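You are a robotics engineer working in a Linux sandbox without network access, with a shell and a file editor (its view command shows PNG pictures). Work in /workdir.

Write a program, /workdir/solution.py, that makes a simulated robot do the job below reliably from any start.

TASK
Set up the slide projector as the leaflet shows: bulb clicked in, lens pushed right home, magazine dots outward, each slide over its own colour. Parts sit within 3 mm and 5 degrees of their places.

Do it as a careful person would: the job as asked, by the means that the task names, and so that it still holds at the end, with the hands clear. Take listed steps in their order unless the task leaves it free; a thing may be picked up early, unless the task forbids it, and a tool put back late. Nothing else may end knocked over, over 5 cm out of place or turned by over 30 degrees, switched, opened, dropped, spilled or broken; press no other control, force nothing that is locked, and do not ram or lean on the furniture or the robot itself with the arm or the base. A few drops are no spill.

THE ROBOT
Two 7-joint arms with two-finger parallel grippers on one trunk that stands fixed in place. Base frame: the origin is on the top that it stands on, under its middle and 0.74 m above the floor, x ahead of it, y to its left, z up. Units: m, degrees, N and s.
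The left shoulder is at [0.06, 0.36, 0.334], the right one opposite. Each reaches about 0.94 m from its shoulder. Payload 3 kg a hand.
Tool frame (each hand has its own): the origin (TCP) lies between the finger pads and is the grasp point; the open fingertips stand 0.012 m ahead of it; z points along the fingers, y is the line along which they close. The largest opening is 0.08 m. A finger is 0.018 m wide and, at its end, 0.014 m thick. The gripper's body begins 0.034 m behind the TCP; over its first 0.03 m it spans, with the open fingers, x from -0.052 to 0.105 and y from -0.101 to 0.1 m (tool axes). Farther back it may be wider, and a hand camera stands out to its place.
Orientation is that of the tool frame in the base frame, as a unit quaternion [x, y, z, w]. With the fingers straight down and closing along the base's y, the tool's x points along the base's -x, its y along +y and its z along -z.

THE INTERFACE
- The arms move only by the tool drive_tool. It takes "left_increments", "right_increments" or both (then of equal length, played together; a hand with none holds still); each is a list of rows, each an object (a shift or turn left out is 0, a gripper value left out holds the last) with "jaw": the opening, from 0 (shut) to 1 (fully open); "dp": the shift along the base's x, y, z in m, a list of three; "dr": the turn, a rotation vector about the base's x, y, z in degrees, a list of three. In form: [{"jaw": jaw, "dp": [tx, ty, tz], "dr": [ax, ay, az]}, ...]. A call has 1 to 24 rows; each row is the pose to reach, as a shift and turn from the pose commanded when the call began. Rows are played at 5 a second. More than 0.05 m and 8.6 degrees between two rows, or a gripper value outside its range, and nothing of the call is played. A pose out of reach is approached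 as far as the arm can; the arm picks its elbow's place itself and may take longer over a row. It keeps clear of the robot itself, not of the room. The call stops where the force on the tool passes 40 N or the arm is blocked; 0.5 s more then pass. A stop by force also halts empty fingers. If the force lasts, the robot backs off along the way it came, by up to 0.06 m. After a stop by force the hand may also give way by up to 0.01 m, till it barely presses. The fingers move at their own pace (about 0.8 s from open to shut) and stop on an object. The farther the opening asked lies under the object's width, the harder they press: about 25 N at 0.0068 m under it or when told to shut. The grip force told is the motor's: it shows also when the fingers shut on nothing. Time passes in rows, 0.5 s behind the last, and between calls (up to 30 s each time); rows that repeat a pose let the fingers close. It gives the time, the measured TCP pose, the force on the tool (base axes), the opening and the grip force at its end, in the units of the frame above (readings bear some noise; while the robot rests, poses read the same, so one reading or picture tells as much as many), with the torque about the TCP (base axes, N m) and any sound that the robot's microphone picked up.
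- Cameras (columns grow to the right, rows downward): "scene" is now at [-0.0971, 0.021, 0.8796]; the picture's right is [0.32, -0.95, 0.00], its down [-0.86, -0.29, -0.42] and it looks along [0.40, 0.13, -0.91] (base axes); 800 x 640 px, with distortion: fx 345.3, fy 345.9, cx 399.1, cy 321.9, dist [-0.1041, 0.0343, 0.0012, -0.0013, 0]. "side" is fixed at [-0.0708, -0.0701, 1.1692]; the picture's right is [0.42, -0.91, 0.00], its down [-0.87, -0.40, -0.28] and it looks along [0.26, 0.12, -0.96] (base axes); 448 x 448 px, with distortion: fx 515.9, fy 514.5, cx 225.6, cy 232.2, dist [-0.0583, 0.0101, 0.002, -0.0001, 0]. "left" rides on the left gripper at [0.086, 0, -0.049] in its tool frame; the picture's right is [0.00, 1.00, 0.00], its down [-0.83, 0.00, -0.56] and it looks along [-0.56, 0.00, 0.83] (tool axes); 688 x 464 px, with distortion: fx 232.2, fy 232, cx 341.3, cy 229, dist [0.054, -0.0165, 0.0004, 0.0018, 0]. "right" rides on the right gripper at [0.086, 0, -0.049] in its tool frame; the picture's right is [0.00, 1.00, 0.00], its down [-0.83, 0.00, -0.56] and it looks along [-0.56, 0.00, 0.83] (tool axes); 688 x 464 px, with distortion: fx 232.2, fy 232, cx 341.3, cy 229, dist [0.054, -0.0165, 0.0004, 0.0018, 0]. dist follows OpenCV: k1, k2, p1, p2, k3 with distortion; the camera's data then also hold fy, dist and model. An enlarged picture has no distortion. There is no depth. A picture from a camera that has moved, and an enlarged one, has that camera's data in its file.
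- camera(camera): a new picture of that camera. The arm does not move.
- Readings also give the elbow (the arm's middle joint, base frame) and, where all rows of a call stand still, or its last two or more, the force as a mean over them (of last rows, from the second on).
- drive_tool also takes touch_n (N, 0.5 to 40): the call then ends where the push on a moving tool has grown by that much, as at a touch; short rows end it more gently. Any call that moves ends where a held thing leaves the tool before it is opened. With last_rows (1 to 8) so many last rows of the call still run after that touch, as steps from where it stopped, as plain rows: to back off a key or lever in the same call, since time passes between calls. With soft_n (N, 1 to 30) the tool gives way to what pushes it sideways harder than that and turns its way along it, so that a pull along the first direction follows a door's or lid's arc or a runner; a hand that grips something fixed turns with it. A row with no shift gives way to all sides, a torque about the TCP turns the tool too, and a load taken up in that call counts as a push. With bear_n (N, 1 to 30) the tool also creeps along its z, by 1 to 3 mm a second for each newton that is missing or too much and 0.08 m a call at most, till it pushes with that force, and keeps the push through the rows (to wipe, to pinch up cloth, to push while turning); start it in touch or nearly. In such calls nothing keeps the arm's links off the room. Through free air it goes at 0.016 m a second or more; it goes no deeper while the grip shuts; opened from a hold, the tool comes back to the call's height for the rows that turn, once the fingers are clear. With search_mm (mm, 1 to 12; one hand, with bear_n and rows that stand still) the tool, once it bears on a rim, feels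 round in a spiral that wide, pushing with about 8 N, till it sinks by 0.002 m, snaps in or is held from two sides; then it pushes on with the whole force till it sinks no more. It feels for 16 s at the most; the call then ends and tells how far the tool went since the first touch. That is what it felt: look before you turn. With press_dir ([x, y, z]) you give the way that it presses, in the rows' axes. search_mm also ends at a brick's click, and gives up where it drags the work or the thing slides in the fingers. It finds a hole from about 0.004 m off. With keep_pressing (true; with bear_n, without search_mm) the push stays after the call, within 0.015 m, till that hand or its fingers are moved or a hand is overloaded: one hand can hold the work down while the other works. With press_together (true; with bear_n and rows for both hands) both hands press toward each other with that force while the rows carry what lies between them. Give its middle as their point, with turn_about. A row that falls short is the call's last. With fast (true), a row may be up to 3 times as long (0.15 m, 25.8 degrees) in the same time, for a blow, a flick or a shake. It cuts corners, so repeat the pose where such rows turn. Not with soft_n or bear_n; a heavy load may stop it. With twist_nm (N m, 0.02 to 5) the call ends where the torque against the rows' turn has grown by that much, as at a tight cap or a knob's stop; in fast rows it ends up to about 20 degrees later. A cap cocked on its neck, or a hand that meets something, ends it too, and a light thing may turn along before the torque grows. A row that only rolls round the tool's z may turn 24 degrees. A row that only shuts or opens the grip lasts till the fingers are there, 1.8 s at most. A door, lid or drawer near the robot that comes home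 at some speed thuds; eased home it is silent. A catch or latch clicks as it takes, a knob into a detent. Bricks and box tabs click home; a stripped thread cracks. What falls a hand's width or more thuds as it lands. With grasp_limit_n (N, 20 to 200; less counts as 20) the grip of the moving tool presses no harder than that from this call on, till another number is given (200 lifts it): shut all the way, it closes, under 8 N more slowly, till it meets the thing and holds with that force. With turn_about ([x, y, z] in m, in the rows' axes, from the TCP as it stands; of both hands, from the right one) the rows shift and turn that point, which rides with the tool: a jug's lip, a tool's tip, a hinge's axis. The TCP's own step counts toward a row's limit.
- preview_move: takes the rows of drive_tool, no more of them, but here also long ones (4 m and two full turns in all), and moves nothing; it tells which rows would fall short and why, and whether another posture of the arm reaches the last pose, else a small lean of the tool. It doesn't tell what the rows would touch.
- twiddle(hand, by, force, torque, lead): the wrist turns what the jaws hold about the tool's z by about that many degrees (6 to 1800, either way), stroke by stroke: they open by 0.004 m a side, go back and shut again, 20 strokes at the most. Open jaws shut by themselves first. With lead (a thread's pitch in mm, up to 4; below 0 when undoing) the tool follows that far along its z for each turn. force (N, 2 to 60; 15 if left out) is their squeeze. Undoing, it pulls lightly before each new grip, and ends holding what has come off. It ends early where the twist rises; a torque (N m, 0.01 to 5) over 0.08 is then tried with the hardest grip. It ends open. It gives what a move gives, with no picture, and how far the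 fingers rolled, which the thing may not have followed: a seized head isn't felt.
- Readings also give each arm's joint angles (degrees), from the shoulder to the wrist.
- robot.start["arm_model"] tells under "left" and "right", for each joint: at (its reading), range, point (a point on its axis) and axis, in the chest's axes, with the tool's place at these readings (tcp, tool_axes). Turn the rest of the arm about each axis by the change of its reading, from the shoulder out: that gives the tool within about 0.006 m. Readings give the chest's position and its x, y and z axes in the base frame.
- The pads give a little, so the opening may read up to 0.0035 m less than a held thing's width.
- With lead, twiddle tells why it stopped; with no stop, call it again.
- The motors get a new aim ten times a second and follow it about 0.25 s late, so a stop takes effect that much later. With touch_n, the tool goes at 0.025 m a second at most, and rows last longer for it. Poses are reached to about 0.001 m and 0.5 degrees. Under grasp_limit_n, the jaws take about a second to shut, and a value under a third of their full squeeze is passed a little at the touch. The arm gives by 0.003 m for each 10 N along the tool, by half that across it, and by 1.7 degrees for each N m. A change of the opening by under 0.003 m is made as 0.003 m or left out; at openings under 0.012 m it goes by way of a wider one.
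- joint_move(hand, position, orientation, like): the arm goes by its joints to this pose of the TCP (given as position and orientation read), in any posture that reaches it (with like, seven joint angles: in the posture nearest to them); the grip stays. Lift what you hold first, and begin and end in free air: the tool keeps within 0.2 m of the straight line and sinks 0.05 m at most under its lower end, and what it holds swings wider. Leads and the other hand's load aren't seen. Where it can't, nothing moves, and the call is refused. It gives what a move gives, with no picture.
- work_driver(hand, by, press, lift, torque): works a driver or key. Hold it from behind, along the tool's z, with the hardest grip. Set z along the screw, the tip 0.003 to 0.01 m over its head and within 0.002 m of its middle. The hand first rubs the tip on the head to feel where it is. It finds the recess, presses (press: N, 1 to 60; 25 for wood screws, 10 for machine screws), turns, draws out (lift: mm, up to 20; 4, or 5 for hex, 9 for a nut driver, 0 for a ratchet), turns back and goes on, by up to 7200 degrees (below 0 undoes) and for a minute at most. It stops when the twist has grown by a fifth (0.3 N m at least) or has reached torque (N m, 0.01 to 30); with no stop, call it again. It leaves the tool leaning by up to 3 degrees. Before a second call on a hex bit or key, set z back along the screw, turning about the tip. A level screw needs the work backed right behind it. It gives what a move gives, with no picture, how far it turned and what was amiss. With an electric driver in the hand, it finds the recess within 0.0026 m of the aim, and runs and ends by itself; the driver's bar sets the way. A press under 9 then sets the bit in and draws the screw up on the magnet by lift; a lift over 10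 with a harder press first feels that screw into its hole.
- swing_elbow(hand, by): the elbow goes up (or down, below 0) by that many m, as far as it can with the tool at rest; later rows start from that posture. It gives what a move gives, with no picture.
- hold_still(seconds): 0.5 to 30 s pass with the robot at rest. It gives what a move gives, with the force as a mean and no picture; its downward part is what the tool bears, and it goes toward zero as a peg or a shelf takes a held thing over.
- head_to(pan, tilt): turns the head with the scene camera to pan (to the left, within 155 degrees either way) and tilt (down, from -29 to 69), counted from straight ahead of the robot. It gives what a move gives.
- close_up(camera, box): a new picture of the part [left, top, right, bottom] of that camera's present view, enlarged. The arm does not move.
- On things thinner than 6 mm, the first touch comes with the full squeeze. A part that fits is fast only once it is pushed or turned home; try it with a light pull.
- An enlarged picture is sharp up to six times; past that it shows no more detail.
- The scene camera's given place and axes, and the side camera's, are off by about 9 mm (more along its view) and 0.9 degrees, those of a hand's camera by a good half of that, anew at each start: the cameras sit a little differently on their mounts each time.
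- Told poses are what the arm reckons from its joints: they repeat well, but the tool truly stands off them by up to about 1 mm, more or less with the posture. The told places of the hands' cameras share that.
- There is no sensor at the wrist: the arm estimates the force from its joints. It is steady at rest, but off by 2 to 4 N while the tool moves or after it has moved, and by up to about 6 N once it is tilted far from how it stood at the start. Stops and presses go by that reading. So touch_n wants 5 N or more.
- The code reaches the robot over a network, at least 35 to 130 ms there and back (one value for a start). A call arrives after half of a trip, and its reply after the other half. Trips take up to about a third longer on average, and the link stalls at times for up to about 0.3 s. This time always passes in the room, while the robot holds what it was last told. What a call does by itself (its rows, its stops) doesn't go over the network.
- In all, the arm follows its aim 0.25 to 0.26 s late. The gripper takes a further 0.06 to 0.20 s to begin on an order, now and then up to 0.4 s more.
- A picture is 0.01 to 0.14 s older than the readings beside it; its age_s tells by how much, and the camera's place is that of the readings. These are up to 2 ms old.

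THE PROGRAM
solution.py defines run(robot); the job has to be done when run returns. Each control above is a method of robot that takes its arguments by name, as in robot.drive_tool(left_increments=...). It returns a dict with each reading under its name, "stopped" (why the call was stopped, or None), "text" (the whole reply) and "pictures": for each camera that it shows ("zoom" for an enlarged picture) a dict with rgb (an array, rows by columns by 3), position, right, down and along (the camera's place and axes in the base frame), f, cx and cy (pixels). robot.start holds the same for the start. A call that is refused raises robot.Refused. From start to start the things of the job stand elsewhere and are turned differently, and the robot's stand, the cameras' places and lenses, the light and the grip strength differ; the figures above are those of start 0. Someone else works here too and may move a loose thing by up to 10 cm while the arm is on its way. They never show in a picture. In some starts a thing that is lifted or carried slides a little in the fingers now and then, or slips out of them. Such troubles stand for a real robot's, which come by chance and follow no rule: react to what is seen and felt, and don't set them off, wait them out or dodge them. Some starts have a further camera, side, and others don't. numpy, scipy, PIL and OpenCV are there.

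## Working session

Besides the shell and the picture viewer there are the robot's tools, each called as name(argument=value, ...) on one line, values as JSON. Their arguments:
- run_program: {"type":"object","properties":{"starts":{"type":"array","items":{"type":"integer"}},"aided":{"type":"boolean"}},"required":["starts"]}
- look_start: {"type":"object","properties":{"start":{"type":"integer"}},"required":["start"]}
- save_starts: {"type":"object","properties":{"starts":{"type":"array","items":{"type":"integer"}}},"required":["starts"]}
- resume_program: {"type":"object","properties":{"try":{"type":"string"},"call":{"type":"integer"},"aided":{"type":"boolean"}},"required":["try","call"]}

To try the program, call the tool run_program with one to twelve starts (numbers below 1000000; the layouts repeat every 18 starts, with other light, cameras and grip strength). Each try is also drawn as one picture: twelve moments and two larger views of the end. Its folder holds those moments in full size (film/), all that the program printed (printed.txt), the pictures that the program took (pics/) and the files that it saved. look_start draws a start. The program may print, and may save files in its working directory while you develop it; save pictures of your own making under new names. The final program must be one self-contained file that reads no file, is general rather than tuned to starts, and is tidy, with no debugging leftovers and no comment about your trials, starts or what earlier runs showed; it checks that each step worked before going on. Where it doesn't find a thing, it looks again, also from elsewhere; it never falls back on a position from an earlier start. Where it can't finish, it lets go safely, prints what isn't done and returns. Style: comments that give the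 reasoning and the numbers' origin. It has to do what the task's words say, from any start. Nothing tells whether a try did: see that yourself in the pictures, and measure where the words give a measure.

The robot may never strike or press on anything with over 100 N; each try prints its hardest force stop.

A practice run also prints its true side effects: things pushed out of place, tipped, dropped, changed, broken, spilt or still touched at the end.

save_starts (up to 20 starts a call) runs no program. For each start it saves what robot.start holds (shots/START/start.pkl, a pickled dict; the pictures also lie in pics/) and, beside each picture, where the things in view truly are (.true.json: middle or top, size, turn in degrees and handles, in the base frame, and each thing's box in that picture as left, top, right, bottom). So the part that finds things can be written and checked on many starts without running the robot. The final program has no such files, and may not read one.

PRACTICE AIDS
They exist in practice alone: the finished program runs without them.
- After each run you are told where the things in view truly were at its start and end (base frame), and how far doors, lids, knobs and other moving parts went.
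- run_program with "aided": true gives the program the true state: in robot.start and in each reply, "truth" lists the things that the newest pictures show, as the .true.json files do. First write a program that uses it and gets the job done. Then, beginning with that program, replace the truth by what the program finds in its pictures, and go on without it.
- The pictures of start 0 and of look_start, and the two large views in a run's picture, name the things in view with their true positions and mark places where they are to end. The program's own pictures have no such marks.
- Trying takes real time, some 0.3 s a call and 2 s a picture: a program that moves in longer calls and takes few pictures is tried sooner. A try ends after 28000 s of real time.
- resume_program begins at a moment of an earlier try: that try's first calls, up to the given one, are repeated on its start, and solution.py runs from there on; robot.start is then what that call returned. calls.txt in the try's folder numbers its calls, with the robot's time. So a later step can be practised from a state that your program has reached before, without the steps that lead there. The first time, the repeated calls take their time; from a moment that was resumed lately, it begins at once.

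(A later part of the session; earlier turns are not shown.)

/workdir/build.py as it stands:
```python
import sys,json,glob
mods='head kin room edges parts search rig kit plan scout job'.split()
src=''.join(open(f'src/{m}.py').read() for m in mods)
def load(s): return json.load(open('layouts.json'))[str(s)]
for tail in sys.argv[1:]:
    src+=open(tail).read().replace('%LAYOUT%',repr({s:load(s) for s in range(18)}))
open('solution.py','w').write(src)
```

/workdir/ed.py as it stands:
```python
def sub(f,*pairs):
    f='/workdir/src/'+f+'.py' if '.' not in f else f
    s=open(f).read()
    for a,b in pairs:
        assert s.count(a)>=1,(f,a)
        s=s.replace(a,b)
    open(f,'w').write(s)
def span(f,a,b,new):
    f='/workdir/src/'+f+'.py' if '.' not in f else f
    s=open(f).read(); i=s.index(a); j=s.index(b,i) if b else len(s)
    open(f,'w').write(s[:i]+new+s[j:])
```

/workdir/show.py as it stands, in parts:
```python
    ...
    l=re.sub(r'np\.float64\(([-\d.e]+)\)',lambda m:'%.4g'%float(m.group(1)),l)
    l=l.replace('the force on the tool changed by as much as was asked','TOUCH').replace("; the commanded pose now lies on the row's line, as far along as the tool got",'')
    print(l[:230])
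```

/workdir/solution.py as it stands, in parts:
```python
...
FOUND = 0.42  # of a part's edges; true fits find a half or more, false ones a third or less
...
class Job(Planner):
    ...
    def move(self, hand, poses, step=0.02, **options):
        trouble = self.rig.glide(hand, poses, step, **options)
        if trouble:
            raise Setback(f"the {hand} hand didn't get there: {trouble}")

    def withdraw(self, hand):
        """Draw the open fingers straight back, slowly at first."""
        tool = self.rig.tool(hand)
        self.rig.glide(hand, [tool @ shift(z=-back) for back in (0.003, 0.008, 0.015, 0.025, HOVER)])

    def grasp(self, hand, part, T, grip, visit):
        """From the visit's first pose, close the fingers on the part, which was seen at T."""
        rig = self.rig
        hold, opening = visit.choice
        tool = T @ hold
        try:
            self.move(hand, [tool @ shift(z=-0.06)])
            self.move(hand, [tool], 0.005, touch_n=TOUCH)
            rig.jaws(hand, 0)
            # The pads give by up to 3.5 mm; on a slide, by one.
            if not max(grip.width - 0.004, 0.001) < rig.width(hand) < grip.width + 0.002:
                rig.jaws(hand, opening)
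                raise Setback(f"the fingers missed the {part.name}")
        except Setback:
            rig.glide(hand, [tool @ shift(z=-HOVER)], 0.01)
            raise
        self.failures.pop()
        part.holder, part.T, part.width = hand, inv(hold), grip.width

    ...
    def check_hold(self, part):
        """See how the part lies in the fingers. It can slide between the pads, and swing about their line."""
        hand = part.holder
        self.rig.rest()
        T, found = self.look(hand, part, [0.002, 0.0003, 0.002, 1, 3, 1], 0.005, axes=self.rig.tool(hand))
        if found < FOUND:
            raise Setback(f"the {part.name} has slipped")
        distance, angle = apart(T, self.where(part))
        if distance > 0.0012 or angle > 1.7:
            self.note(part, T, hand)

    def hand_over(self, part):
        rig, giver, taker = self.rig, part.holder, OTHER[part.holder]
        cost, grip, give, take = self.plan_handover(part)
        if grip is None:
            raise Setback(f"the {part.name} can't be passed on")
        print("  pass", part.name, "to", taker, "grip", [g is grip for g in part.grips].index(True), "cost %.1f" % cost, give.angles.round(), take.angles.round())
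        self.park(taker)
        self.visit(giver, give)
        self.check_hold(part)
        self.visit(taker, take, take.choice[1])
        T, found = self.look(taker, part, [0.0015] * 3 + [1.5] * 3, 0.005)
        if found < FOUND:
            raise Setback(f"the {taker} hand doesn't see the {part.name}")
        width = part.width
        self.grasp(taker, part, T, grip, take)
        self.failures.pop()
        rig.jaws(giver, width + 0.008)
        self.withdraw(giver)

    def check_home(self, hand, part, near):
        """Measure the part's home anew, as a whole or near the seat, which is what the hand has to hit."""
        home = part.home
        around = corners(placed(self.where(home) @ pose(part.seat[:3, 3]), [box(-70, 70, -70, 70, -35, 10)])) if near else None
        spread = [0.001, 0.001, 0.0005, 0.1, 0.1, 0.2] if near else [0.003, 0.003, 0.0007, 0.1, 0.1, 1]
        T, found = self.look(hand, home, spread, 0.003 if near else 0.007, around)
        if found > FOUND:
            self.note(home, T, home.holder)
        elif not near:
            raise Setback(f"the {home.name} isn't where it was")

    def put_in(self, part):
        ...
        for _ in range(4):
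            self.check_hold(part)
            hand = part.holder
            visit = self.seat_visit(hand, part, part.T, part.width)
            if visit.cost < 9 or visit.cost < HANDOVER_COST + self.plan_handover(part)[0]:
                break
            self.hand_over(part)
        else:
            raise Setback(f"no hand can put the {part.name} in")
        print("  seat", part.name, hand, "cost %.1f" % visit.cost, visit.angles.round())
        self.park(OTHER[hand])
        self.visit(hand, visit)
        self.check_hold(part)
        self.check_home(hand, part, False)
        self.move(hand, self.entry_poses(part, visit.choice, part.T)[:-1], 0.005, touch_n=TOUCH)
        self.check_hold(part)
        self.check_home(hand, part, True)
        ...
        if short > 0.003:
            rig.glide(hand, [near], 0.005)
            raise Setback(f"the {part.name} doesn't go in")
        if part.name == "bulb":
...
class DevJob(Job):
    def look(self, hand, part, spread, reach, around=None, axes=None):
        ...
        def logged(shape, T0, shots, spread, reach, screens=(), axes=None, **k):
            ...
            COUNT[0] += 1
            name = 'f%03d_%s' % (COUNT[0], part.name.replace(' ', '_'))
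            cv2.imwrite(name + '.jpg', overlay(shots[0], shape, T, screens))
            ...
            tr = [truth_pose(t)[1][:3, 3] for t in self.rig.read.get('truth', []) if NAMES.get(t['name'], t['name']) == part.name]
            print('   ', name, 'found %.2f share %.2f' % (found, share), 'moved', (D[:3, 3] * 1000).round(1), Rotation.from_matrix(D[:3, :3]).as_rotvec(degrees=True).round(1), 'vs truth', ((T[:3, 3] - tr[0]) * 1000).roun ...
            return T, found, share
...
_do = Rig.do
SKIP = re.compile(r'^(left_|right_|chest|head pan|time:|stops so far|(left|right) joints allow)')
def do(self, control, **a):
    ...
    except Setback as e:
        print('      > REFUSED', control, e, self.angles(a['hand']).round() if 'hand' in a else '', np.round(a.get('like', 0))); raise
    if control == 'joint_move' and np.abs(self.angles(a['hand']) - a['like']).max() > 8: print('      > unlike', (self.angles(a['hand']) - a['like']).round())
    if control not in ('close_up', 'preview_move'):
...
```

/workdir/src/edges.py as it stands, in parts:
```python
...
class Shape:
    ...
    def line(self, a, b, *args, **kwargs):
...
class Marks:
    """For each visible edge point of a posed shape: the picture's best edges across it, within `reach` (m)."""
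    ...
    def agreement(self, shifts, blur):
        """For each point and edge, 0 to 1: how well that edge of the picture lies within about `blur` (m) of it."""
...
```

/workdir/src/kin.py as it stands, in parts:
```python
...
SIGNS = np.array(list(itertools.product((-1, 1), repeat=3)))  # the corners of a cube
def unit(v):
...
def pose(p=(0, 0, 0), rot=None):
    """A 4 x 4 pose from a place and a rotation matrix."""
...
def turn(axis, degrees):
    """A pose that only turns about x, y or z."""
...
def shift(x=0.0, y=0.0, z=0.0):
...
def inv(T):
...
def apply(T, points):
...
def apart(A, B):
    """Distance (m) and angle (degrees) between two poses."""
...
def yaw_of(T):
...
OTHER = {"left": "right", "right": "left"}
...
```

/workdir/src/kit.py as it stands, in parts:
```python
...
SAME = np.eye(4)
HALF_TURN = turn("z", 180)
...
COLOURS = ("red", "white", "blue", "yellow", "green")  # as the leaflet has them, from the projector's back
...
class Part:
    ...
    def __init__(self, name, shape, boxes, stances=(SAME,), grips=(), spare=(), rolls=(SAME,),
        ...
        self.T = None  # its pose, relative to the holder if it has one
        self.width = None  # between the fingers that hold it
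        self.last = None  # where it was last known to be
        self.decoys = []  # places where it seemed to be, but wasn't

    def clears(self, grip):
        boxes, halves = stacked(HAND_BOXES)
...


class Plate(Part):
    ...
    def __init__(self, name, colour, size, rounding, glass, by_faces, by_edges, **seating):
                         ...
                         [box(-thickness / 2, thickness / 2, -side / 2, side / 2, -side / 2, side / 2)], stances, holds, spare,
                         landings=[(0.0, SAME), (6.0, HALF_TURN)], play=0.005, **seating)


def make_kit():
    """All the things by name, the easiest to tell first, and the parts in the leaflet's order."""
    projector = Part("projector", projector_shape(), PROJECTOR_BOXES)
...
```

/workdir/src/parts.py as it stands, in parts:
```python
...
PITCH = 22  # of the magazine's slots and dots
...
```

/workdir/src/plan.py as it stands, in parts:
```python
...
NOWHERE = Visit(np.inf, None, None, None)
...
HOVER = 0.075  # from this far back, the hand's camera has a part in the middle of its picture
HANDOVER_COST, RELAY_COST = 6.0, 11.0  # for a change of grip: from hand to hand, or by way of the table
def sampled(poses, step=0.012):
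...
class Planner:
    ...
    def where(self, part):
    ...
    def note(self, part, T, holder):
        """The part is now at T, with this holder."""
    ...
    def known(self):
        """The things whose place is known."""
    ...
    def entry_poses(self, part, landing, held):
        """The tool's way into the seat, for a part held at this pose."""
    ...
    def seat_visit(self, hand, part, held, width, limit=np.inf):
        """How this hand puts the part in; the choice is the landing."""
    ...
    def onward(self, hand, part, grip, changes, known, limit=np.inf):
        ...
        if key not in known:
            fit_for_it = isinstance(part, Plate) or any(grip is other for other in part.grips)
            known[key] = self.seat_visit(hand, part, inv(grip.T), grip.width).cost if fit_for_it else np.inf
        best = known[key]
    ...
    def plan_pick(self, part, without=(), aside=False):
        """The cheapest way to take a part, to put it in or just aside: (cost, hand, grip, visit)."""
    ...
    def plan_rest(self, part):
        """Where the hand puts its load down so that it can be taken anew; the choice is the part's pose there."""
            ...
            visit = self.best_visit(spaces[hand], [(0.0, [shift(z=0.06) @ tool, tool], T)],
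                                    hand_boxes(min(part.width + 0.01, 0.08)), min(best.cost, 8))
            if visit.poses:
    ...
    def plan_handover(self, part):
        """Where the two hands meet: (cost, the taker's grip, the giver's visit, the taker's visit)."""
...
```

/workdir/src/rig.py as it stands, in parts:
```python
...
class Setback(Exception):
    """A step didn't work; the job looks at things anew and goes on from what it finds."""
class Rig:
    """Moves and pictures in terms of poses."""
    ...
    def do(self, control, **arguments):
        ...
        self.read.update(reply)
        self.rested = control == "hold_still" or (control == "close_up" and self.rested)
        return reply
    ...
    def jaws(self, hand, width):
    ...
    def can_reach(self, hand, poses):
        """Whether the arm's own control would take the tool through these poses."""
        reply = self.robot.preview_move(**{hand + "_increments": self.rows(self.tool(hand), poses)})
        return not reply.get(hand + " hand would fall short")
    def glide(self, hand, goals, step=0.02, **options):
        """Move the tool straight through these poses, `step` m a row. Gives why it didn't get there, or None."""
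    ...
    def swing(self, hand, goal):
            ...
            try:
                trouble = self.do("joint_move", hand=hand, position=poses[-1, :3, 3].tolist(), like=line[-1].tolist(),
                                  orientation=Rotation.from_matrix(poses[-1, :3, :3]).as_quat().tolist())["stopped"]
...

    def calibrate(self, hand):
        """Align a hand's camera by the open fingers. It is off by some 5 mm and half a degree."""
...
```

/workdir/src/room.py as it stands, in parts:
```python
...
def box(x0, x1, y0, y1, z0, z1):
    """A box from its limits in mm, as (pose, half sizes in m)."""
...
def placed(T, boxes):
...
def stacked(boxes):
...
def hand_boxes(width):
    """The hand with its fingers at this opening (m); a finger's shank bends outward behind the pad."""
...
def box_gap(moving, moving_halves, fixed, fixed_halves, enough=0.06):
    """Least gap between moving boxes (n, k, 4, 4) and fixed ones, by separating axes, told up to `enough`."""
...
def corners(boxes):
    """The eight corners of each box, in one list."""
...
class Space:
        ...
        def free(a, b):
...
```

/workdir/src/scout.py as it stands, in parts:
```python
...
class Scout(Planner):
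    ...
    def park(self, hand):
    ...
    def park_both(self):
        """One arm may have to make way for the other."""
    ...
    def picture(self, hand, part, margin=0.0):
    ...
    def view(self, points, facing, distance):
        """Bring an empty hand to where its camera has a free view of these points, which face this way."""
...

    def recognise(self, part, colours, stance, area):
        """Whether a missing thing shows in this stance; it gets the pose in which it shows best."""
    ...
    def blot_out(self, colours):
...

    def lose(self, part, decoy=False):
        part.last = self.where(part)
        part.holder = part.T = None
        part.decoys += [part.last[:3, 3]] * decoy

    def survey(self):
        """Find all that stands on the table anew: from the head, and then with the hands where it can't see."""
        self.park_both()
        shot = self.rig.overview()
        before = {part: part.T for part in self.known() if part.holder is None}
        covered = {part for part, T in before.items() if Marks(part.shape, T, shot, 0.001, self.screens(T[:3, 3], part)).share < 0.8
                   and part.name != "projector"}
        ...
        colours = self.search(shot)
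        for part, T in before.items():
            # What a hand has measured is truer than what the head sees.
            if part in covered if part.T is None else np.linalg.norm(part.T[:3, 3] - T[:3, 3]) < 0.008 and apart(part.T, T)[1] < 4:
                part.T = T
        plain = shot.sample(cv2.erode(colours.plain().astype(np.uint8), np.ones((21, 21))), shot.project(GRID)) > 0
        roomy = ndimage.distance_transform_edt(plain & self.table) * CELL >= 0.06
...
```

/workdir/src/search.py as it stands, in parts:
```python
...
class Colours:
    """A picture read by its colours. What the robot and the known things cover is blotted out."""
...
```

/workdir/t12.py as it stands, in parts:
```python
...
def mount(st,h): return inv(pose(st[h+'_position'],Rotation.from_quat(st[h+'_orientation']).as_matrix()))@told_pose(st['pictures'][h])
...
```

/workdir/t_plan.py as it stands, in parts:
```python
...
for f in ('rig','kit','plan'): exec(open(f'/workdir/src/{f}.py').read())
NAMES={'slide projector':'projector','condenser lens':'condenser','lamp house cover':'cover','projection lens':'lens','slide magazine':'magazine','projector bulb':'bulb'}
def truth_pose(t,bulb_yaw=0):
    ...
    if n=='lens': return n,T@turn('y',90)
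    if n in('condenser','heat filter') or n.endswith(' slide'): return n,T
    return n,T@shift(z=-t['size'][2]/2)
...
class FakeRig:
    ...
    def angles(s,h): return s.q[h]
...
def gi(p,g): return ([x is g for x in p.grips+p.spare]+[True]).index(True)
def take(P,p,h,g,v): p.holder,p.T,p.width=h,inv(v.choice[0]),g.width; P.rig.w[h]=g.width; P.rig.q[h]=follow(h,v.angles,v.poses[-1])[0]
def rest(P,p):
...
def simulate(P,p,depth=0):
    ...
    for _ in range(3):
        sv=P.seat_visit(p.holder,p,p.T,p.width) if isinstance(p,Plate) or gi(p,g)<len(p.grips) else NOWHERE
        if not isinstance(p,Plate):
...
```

```bash
cd /workdir; cp src/job.py old_job.txt; cat > src/job.py <<'EOF'


# ---------------------------------------------------------------- doing the job
TOUCH = 8  # N; twice the error of the force reading, and half of what shoves the projector along the table
CLICK = 22  # N; the bulb's socket takes it at some 15
DOTS = np.array([[PITCH * (k - 2), -29.3, 17.5] for k in range(5)]) / 1000  # their middles, in the magazine's frame


class Job(Scout):
    def move(self, hand, poses, step=0.02, **options):
        trouble = self.rig.glide(hand, poses, step, **options)
        if trouble:
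            raise Setback(f"the {hand} hand didn't get there: {trouble}")

    def withdraw(self, hand):
        """Draw the open fingers straight back, slowly at first."""
        tool = self.rig.tool(hand)
        self.rig.glide(hand, [tool @ shift(z=-back) for back in (0.003, 0.008, 0.015, 0.025, HOVER)])

    def grasp(self, hand, part, T, grip, visit):
        """From the visit's first pose, close the fingers on the part, which was seen at T."""
        rig = self.rig
        hold, opening = visit.choice
        tool = T @ hold
        try:
            self.move(hand, [tool @ shift(z=-0.06)])
            self.move(hand, [tool], 0.005, touch_n=TOUCH)
            rig.jaws(hand, 0)
            if not self.fills(hand, grip):
                rig.jaws(hand, opening)
                raise Setback(f"the fingers missed the {part.name}")
        except Setback:
            rig.glide(hand, [tool @ shift(z=-HOVER)], 0.01)
            raise
        self.failures.pop()
        part.holder, part.T, part.grip = hand, inv(hold), grip

    def fills(self, hand, grip):
        """Whether the opening fits this grip. The pads give by up to 3.5 mm; on a slide, by one."""
        return max(grip.width - 0.004, 0.001) < self.rig.width(hand) < grip.width + 0.002

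    def pick(self, part, aside=False):
        rig = self.rig
        for _ in range(6):
            _, hand, grip, visit = self.plan_pick(part, aside=aside)
            if hand is None:
                self.clear_way(part)
                continue
            self.park(OTHER[hand])
            self.visit(hand, visit, visit.choice[1])
            before = self.where(part)
            self.find(hand, part)
            distance, angle = apart(before, self.where(part))
            if distance < 0.006 and angle < 5 and self.has_room(hand, part, *visit.choice):
                break
            self.failures.pop()
        else:
            raise Setback(f"no hand gets at the {part.name}")
        self.grasp(hand, part, self.where(part), grip, visit)
        self.move(hand, [shift(z=up) @ rig.tool(hand) for up in (0.002, 0.006, 0.06)], 0.01)

    def has_room(self, hand, part, hold, opening):
        """Whether the way to this hold is still free, once the things close to it have been measured too."""
        tool = self.where(part) @ hold
        boxes, halves = stacked(hand_boxes(opening))
        boxes = np.array(sampled([tool @ shift(z=-HOVER), tool]))[:, None] @ boxes

        def gap(other):
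            return box_gap(boxes, halves, *stacked(placed(self.where(other), other.boxes))).min()

        others = [other for other in self.known() if other is not part and other.holder not in OTHER]
        for other in others:
            if other.holder is None and not other.sure and gap(other) < 0.012:
                self.refine(hand, other)
        return all(gap(other) > 0 for other in others)

    def clear_way(self, part):
        """Where a neighbour leaves no room to take a part, set that neighbour aside; its turn comes later anyway."""
        others = [other for other in self.steps if other is not part and other.holder is None and not isinstance(other, Plate)]
        for other in sorted(others, key=lambda other: apart(other.T, self.where(part))[0])[:2]:
            if self.plan_pick(part, [other])[1] and self.plan_pick(other, aside=True)[1]:
                self.pick(other, aside=True)
                self.check_hold(other)
                return self.set_down(other)
        raise Setback(f"no hand has room to take the {part.name}")

    def check_hold(self, part):
        """See how the part lies in the fingers. It can slide between the pads, and swing about their line."""
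        hand = part.holder
        shot = self.picture(hand, part, 0.008)
        for spread, reach in (([0.002, 0.0003, 0.002, 1, 3, 1], 0.005), ([0.006, 0.001, 0.006, 3, 12, 3], 0.016)):
            T, found, _ = self.measure(shot, part, spread, reach, self.rig.tool(hand))
            if found > FOUND:
                distance, angle = apart(T, self.where(part))
                if distance > 0.0012 or angle > 1.7:  # less than that is the fit's own scatter
                    self.note(part, T, hand)
                return
        part.grip = part.grip._replace(cost=np.inf)
        raise Setback(f"the {part.name} has slipped")

    def set_down(self, part):
        rig, hand = self.rig, part.holder
        visit = self.plan_rest(part)
        if visit.poses is None:
            raise Setback(f"there is no room to set the {part.name} down")
        self.park(OTHER[hand])
        self.visit(hand, visit)
        low = visit.poses[-1]
        if not rig.glide(hand, [shift(z=0.008) @ low], 0.004, touch_n=TOUCH):
            rig.glide(hand, [shift(z=-0.026) @ low], 0.0015, touch_n=TOUCH)
        self.failures.pop()
        rig.jaws(hand, rig.width(hand) + 0.012)
        self.note(part, visit.choice, None)
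        self.withdraw(hand)
        self.find(hand, part)

    def hand_over(self, part, grip, give, take):
        rig, giver, taker = self.rig, part.holder, OTHER[part.holder]
        self.park(taker)
        self.visit(giver, give)
        self.check_hold(part)
        self.visit(taker, take, take.choice[1])
        T, found, _ = self.measure(self.picture(taker, part, 0.005), part, [0.0015] * 3 + [1.5] * 3, 0.005)
        if found < FOUND:
            raise Setback(f"the {taker} hand doesn't see the {part.name}")
        width = part.grip.width
        self.grasp(taker, part, T, grip, take)
        self.failures.pop()
        rig.jaws(giver, width + 0.008)
        self.withdraw(giver)

    def check_home(self, hand, part, near):
        """Measure the part's home anew, as a whole or near the seat, which is what the hand has to hit."""
        home = part.home
        around = placed(pose(part.seat[:3, 3]), [box(-70, 70, -70, 70, -35, 10)]) if near else home.boxes
        shot = self.rig.shot(hand, corners(placed(self.where(home), around)))
        spread, reach = ([0.001, 0.001, 0.0005, 0.1, 0.1, 0.2], 0.003) if near else ([0.003, 0.003, 0.0007, 0.1, 0.1, 1], 0.007)
        T, found, share = self.measure(shot, home, spread, reach)
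        if share > 0.1 and found > FOUND:
            self.note(home, T, home.holder)
        elif share > 0.1 and not near:
            home.sure = False
            raise Setback(f"the {home.name} isn't where it was")

    def push_home(self, hand, part, landing):
        """From the mouth of its seat, ease the part in until it touches. Gives whether that was at the end."""
        rig = self.rig
        *_, near, seated = self.entry_poses(part, landing, part.T)
        way = unit(seated[:3, 3] - near[:3, 3])
        if not rig.glide(hand, [near, near, shift(*way * -0.004) @ seated], 0.003, touch_n=TOUCH):
            rig.glide(hand, [shift(*way * 0.008) @ seated], 0.001, touch_n=TOUCH)
        if (seated[:3, 3] - rig.tool(hand)[:3, 3]) @ way > 0.003:
            rig.glide(hand, [near], 0.005)
            return False
        if part.name == "bulb":
            rig.glide(hand, [shift(*way * 0.014) @ rig.tool(hand)], 0.001, touch_n=CLICK)
        return True

    def put_in(self, part, visit):
        rig, hand, landing = self.rig, part.holder, visit.choice
        self.park(OTHER[hand])
        self.visit(hand, visit)
        self.check_hold(part)
        self.check_home(hand, part, False)
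        self.move(hand, self.entry_poses(part, landing, part.T)[:-1], 0.005, touch_n=TOUCH)
        for _ in range(3):
            self.check_hold(part)
            self.check_home(hand, part, True)
            if self.push_home(hand, part, landing):
                break
        else:
            rig.glide(hand, self.entry_poses(part, landing, part.T)[-2::-1], 0.01)
            raise Setback(f"the {part.name} doesn't go in")
        self.failures.pop()
        rig.jaws(hand, part.grip.width + part.play)
        part.holder, part.T = part.home, part.seat @ turn("z", round(yaw_of(landing)))
        self.withdraw(hand)
        self.check_seat(hand, part)

    def check_seat(self, hand, part):
        T, found, _ = self.measure(self.picture(hand, part, 0.006), part, [0.002] * 3 + [2] * 3, 0.006)
        if found < FOUND:
            self.lose(part)
            raise Setback(f"the {part.name} hasn't stayed in its place")
        distance, angle = apart(T, self.where(part))
        if distance > 0.003 or angle > 5:
            self.note(part, T, part.home)
            raise Setback(f"the {part.name} isn't right home")
        part.sure = True

    def read_dots(self, magazine):
        """The colours along the side of the magazine that is taken for its front, or None if it is bare."""
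        T = self.where(magazine)
        hand = self.view(apply(T, DOTS), -T[:3, 1], 0.2)
        self.find(hand, magazine)
        colours = Colours(self.picture(hand, magazine, 0.03))
        dots = apply(self.where(magazine), DOTS[:, None] + 0.003 * SIGNS * [1, 0, 1])
        shown = {colour: colours.shown(colour, dots) for colour in COLOURS}
        match, order = max((np.mean([shown[colour][k] for k, colour in enumerate(order)]), order)
                           for order in itertools.permutations(COLOURS))
        return order if match > 0.45 else None

    def face_dots(self, magazine):
        """The magazine's two sides differ only by the dots; look until they have been seen."""
        for _ in range(2):
            try:
                if self.read_dots(magazine):
                    return
            except Setback:
                if magazine.T is None:
                    raise
            magazine.T = magazine.T @ HALF_TURN

    def install(self, part):
        """Take a part and put it in, with changes of grip if need be."""
        if not part.home.sure:
            self.inspect(part.home)
        if part.name == "magazine" and part.holder not in OTHER:
            self.face_dots(part)
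        for _ in range(5):
            if part.holder not in OTHER:
                self.pick(part)
            self.check_hold(part)
            visit = self.seat_visit(part.holder, part, part.T, part.grip.width) if part.seats_with(part.grip) else NOWHERE
            if visit.cost > (HANDOVER_COST + 3 if isinstance(part, Plate) else RELAY_COST):
                cost, *meeting = self.plan_handover(part) if isinstance(part, Plate) else [np.inf]
                if cost + HANDOVER_COST < visit.cost:
                    self.hand_over(part, *meeting)
                    continue
                if visit.poses is None or not isinstance(part, Plate):
                    self.set_down(part)
                    continue
            self.put_in(part, visit)
            break
        else:
            raise Setback(f"no hand can put the {part.name} in")
        if part.name == "magazine":
            order = self.read_dots(part)
            if order is None:
                raise Setback("the magazine's dots don't face outward")
            for dot, colour in zip(DOTS, order):
                self.kit[colour + " slide"].seat[0, 3] = dot[0]

    def recover(self):
        """After a setback: see what the hands still hold, and where everything else is."""
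        rig = self.rig
        rig.rest()
        for hand in OTHER:
            for part in self.load(hand):
                if rig.width(hand) < 0.001:
                    self.lose(part)
                elif part.grip.cost == np.inf:
                    self.set_down(part)
        self.survey()

    def next_part(self, todo):
        """The leaflet leaves the slides' order free, so one that is easy to get at goes first."""
        held = [part for part in todo if part.holder in OTHER]
        if todo[0].home.name != "magazine":
            return todo[0]
        if held:
            return held[0]
        costs = []
        for part in todo:
            costs.append(self.plan_pick(part)[0])
            if costs[-1] < 10:
                break
        return todo[int(np.argmin(costs))]

    def prepare(self):
        """Get the arms out of the head's view, over whatever may stand there, and align the hands' cameras."""
        self.unseen = [box(420, 800, -500, 500, 0, 268), box(50, 650, -700, 700, 0, 120)]
        self.park_both()
        for hand in OTHER:
            if not self.rig.calibrate(hand):
                raise Setback(f"the {hand} camera doesn't make out the fingers")
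        self.rig.do("head_to", pan=0, tilt=66)

    def run(self):
        todo, setbacks = list(self.steps), 0
        self.prepare()
        self.survey()
        while todo and setbacks < 8:
            try:
                if setbacks:
                    self.recover()
                part = self.next_part(todo)
                self.install(part)
                todo.remove(part)
                setbacks = 0
            except Setback as setback:
                print(f"Setback: {setback}.")
                setbacks += 1
        self.park_both()
        print("Not done: " + ", ".join(part.name for part in todo) + "." if todo else "The projector is set up.")


def run(robot):
    Job(Rig(robot)).run()
EOF
python3 - <<'EOF'
from ed import *
sub('kit',("        self.width = None  # between the fingers that hold it\n","        self.grip = None  # by which a hand holds it\n        self.sure = False  # whether a hand's camera has measured it where it stands\n"),
("""    def clears(self, grip):""","""    def seats_with(self, grip):
        return any(grip is other for other in self.grips)

    def clears(self, grip):"""),
("""landings=[(0.0, SAME), (6.0, HALF_TURN)], play=0.005, **seating)
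""","""landings=[(0.0, SAME), (6.0, HALF_TURN)], play=0.005, **seating)

    def seats_with(self, grip):
        return True
"""))
sub('plan',("""            fit_for_it = isinstance(part, Plate) or any(grip is other for other in part.grips)
""",""),("if fit_for_it else","if part.seats_with(grip) else"),("part.width","part.grip.width"))
sub('scout',("""    def recognise(self,""","""    def refine(self, hand, part):
        \"\"\"Measure a thing with this hand's camera. Gives whether it is about where it was thought to be.\"\"\"
        level = part.holder is None and part.name != "lens"
        spread = [0.006, 0.006, 0.0007, 0.3, 0.3, 4] if level else [0.005, 0.005, 0.004, 4, 4, 5]
        T, found, share = self.measure(self.picture(hand, part, 0.012), part, spread, 0.012)
        if found > FOUND and share > 0.2:
            self.note(part, T, part.holder)
            part.sure = True
        return found > FOUND and share > 0.2

    def find(self, hand, part):
        \"\"\"Measure a thing that this hand looks at. If it isn't there, look round: it may have been moved.\"\"\"
        if self.refine(hand, part):
            return
        self.lose(part)
        place = part.last[:3, 3]
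        colours = Colours(self.rig.shot(hand, place + SIGNS * [0.15, 0.15, 0]))
        self.blot_out(colours)
        if not any(self.recognise(part, colours, stance, (place[:2] - 0.13, place[:2] + 0.13)) for stance in part.stances):
            part.decoys.append(place)
            raise Setback(f"the {part.name} isn't where it was")

    def inspect(self, part):
        \"\"\"Measure a thing from above, with a hand that is free.\"\"\"
        points = corners(placed(self.where(part), part.boxes))
        self.find(self.view(points[points[:, 2] > points[:, 2].min() + 0.02] + 0.002 * Z, Z, 0.3), part)

    def recognise(self,"""),
("""    def lose(self, part, decoy=False):
        part.last = self.where(part)
        part.holder = part.T = None
        part.decoys += [part.last[:3, 3]] * decoy
""","""    def lose(self, part):
        part.last, part.holder, part.T, part.sure = self.where(part), None, None, False
"""),
("before = {part: part.T for part in self.known() if part.holder is None}","before = {part: (part.T, part.sure) for part in self.known() if part.holder is None}"),
("for part, T in before.items() if Marks","for part, (T, _) in before.items() if Marks"),
("        for part, T in before.items():","        for part, (T, sure) in before.items():"),
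("                part.T = T\n        plain","                part.T, part.sure = T, sure\n        plain"))
sub('t_plan.py',("p.holder,p.T,p.width=h,inv(v.choice[0]),g.width","p.holder,p.T,p.grip=h,inv(v.choice[0]),g"),("p.T,p.width)","p.T,p.grip.width)"))
EOF
cat > devtail.py <<'EOF'


# ================================================================ development harness
import pickle, time, sys, re
np.set_printoptions(precision=3, suppress=True, linewidth=200)
NAMES = {'slide projector': 'projector', 'condenser lens': 'condenser', 'lamp house cover': 'cover', 'projection lens': 'lens', 'slide magazine': 'magazine', 'projector bulb': 'bulb'}
COUNT = [0]; T0 = time.time()
def overlay(shot, shape, T, screens):
    im = np.ascontiguousarray(shot.rgb[..., ::-1])
    m = Marks(shape, T, shot, 0.001, screens, most=5000)
    if len(m.index):
        for p, a in zip(m.pixels, m.agreement(np.zeros(len(m.index)), 0.0005).max(1)):
            cv2.circle(im, tuple((p * 16).astype(int)), 16, (0, 255, 0) if a > 0.4 else (0, 0, 255), -1, cv2.LINE_AA, 4)
    return im
def truth_pose(t, bulb_yaw=0):
    n = NAMES.get(t['name'], t['name']); c = np.array(t['centre']); T = pose(c) @ turn('z', t['yaw'])
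    if n == 'bulb': return n, pose(c) @ turn('z', bulb_yaw) @ turn('y', 90) if t['tilt'] > 45 else pose(c)
    if n == 'lens': return n, T @ turn('y', 90)
    if n in ('condenser', 'heat filter') or n.endswith(' slide'): return n, T
    return n, T @ shift(z=-t['size'][2] / 2)
_measure = Scout.measure
def measure(self, shot, part, spread, reach, axes=None, blur=0.00025):
    T0 = self.where(part); who = sys._getframe(1).f_code.co_name
    T, found, share = _measure(self, shot, part, spread, reach, axes, blur)
    if who == 'recognise' and shot.size[0] > 1000: return T, found, share
    screens = self.screens(T0[:3, 3], part)
    COUNT[0] += 1
    name = 'f%03d_%s' % (COUNT[0], part.name.replace(' ', '_'))
    cv2.imwrite(name + '.jpg', overlay(shot, part.shape, T, screens))
    pickle.dump(dict(jpg=cv2.imencode('.jpg', shot.rgb, [1, 96])[1], f=shot.f, centre=shot.centre, pose=shot.pose, boxes=shot.boxes, balls=shot.balls, T0=T0, T=T, spread=spread, reach=reach, screens=screens, axes=axes, part=part.name, who=who, found=found, share=share), open(name + '.pkl', 'wb'))
    A = pose(T0[:3, 3]) if axes is None else axes
    D = inv(A) @ T @ inv(T0) @ A
    tr = [truth_pose(t)[1][:3, 3] for t in self.rig.read.get('truth', []) if NAMES.get(t['name'], t['name']) == part.name]
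    print('   ', name, who, 'found %.2f share %.2f' % (found, share), 'moved', (D[:3, 3] * 1000).round(1), Rotation.from_matrix(D[:3, :3]).as_rotvec(degrees=True).round(1), 'vs truth' if tr else '', ((T[:3, 3] - tr[0]) * 1000).round(1) if tr else '')
    return T, found, share
Scout.measure = measure
_do = Rig.do
SKIP = re.compile(r'^(left_|right_|chest|head pan|time:|stops so far|(left|right) joints allow)')
CALLS = [0]
def do(self, control, **a):
    try: r = _do(self, control, **a)
    except Setback as e:
        print('      > REFUSED', control, str(e)[:150]); raise
    if control == 'joint_move' and np.abs(self.angles(a['hand']) - a['like']).max() > 8: print('      > unlike', (self.angles(a['hand']) - a['like']).round())
    if control not in ('close_up', 'preview_move'):
        for l in r.get('text', '').split('\n'):
            if l and not SKIP.match(l):
                print('      >', control, '%.1f' % r.get('time', 0), l.replace('the force on the tool changed by as much as was asked', 'TOUCH').replace("; the commanded pose now lies on the row's line, as far along as the tool got", '')[:200])
    return r
Rig.do = do
def show(x):
    if isinstance(x, Part): return x.name
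    if isinstance(x, Visit): return 'visit %.1f %s' % (x.cost, x.angles.round() if x.poses else '')
    if isinstance(x, Grip): return 'grip w%.0f c%.1f' % (x.width * 1000, x.cost)
    if isinstance(x, (str, bool, np.bool_)) or x is None: return str(x)
    if isinstance(x, float): return '%.3g' % x
    if isinstance(x, tuple): return ' '.join(map(show, x))
    return ''
def trace(cls, name, before=True, after=None):
    f = getattr(cls, name)
    def g(self, *a, **k):
        rig = getattr(self, 'rig', self)
        if before: print('==' if name == 'install' else ' ', name, show(a), 't %.0f real %.0f' % (rig.read['time'], time.time() - T0))
        r = f(self, *a, **k)
        if after: print('  ', name, '->', after(self, r, *a))
        return r
    setattr(cls, name, g)
def surveyed(self, r):
    cv2.imwrite('survey%03d.jpg' % COUNT[0], np.ascontiguousarray(LAST[0].rgb[..., ::-1]))
    tr = dict(truth_pose(t) for t in self.rig.read.get('truth', []) if 'yaw' in t)
    return '; '.join('%s %s%s' % (p.name, (self.where(p)[:3, 3] * 1000).round().astype(int), ' d%.0f' % (1000 * apart(self.where(p), tr[p.name])[0]) if p.name in tr else '') for p in self.known() if p.holder is None)
LAST = [None]
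def keep(self, r): LAST[0] = r; return self.head_aligned
for n in 'install put_in set_down hand_over clear_way recover inspect look_out'.split(): trace(Job, n)
trace(Job, 'survey', True, surveyed)
trace(Rig, 'overview', False, keep)
for n in 'plan_pick read_dots has_room'.split(): trace(Job, n, False, lambda s, r, *a: show(a[:1]) + ' ' + show(r))
trace(Rig, 'calibrate', False, lambda s, r, h: '%s %s %s' % (h, r, (s.mount[h][:3, 3] * 1000).round(1)))
trace(Job, 'grasp', False, lambda s, r, h, *a: 'width %.1f' % (s.rig.width(h) * 1000))
trace(Job, 'push_home', False, lambda s, r, h, p, l: '%s off %s force %s' % (r, ((inv(s.where(p.home))[:3, :3] @ (s.rig.tool(h) - s.entry_poses(p, l, p.T)[-1])[:3, 3]) * 1000).round(1), s.rig.read[h + '_force']))
EOF
python3 build.py devtail.py && python3 -c "import solution"
```

```text
(no output)
```

run_program(starts=[5], aided=true)

```text
start 5: the program ran to its end; ended at 513 s after 371 calls; force stops 0; side effects: none; picture: runs/022_start5/film.png
truly, at the start (base frame, m): slide projector middle [0.253, -0.03, 0.059], turned 4.0 degrees; condenser lens middle [0.205, 0.253, 0.03], turned -115.0 degrees; heat filter middle [0.186, 0.213, 0.03], turned -115.0 degrees; lamp house cover middle [0.393, 0.203, 0.048], turned -77.0 degrees; projection lens middle [0.518, -0.281, 0.023], turned 64.0 degrees; slide magazine middle [0.409, -0.422, 0.014], turned -63.0 degrees; red slide middle [0.268, -0.293, 0.029], turned -93.0 degrees; white slide middle [0.272, -0.186, 0.029], turned -93.0 degrees; blue slide middle [0.266, -0.329, 0.029], turned -93.0 degrees; yellow slide middle [0.271, -0.222, 0.029], turned -93.0 degrees; green slide middle [0.269, -0.257, 0.029], turned -93.0 degrees; projector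 bulb middle [0.39, 0.379, 0.014], turned 172.0 degrees; leaflet middle [0.627, 0.027, 0.133], turned -95.0 degrees; lens cradle middle [0.425, -0.225, 0.008], turned -90.0 degrees
truly, at the end (base frame, m): slide projector middle [0.253, -0.03, 0.059], turned 4.0 degrees; condenser lens middle [0.196, 0.008, 0.084], turned 4.0 degrees; heat filter middle [0.232, 0.01, 0.084], turned 4.0 degrees; lamp house cover middle [0.194, 0.008, 0.098], turned 4.0 degrees; projection lens middle [0.325, 0.017, 0.083], turned 4.0 degrees; slide magazine middle [0.257, -0.085, 0.064], turned 4.0 degrees; red slide middle [0.268, -0.293, 0.029], turned -93.0 degrees; white slide middle [0.272, -0.186, 0.029], turned -93.0 degrees; blue slide middle [0.266, -0.329, 0.029], turned -93.0 degrees; yellow slide middle [0.271, -0.222, 0.029], turned -93.0 degrees; green slide middle [0.269, -0.257, 0.029], turned -93.0 degrees; projector bulb middle [0.157, 0.006, 0.088], turned -60.0 degrees
 0.  1.  0. -1.]
   overview -> True
   survey -> leaflet [632  26   1]; projector [252 -31   0] d1; red slide [ 269 -295   29] d2; blue slide [ 267 -331   29] d2; yellow slide [ 272 -223   29] d1; green slide [ 270 -259   29] d2; white slide [ 273 -186   29] d1; lamp block [260 346   0]
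== install magazine t 431 real 255
    f059_magazine refine found 0.79 share 0.91 moved [-1.6  0.5  0.5] [-0.1  0.5 -0.1] vs truth [-1.   0.3  0.2]
   read_dots -> magazine None
    f060_magazine refine found 0.64 share 0.90 moved [ 0.2 -0.2 -1.6] [ 0.9  0.2 -0.5] vs truth [-0.8  0.1 -1.5]
   read_dots -> magazine None
   plan_pick -> magazine inf None None None
  clear_way magazine t 452 real 264
Setback: no hand has room to take the magazine.
  recover  t 452 real 264
  survey  t 452 real 264
      > unlike [-8.  0.  8. -0.  1.  0. -1.]
   overview -> True
   survey -> leaflet [632  26   1]; projector [252 -31   0] d1; red slide [ 269 -295   29] d2; blue slide [ 267 -331   29] d2; yellow slide [ 272 -223   29] d1; green slide [ 270 -259   29] d2; white slide [ 273 -186   29] d1; lamp block [259 346   0]
== install magazine t 459 real 272
    f061_magazine refine found 0.79 share 0.91 moved [-0.2  0.4  1.8] [-0.9 -0.1  0.4] vs truth [-1.   0.5  0.3]
   read_dots -> magazine None
      > unlike [-8.  0.  8. -0.  1.  0. -1.]
    f062_magazine refine found 0.58 share 0.88 moved [ 1.5  2.3 -0.7] [ 0.1 -0.6  0.1] vs truth [ 0.5  2.7 -0.4]
   read_dots -> magazine None
   plan_pick -> magazine inf None None None
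  clear_way magazine t 480 real 281
Setback: no hand has room to take the magazine.
  recover  t 480 real 281
  survey  t 480 real 281
      > unlike [-9.  0.  8.  0.  1.  0. -1.]
   overview -> True
   survey -> leaflet [632  26   1]; projector [252 -31   0] d1; red slide [ 269 -295   29] d2; blue slide [ 267 -331   29] d2; yellow slide [ 272 -223   29] d1; green slide [ 270 -259   29] d2; white slide [ 273 -186   29] d1; lamp block [259 346   0]
== install magazine t 486 real 290
    f063_magazine refine found 0.78 share 0.88 moved [-2.  -1.8 -0.7] [-0.9  0.5  0.3] vs truth [-1.4  1.  -1.1]
   read_dots -> magazine None
    f064_magazine refine found 0.63 share 0.90 moved [ 2.  -1.4  0.6] [ 0.9 -0.4 -0.3] vs truth [ 0.6 -0.4 -0.4]
   read_dots -> magazine None
   plan_pick -> magazine inf None None None
  clear_way magazine t 507 real 300
Setback: no hand has room to take the magazine.
Not done: magazine, red slide, white slide, blue slide, yellow slide, green slide.
```

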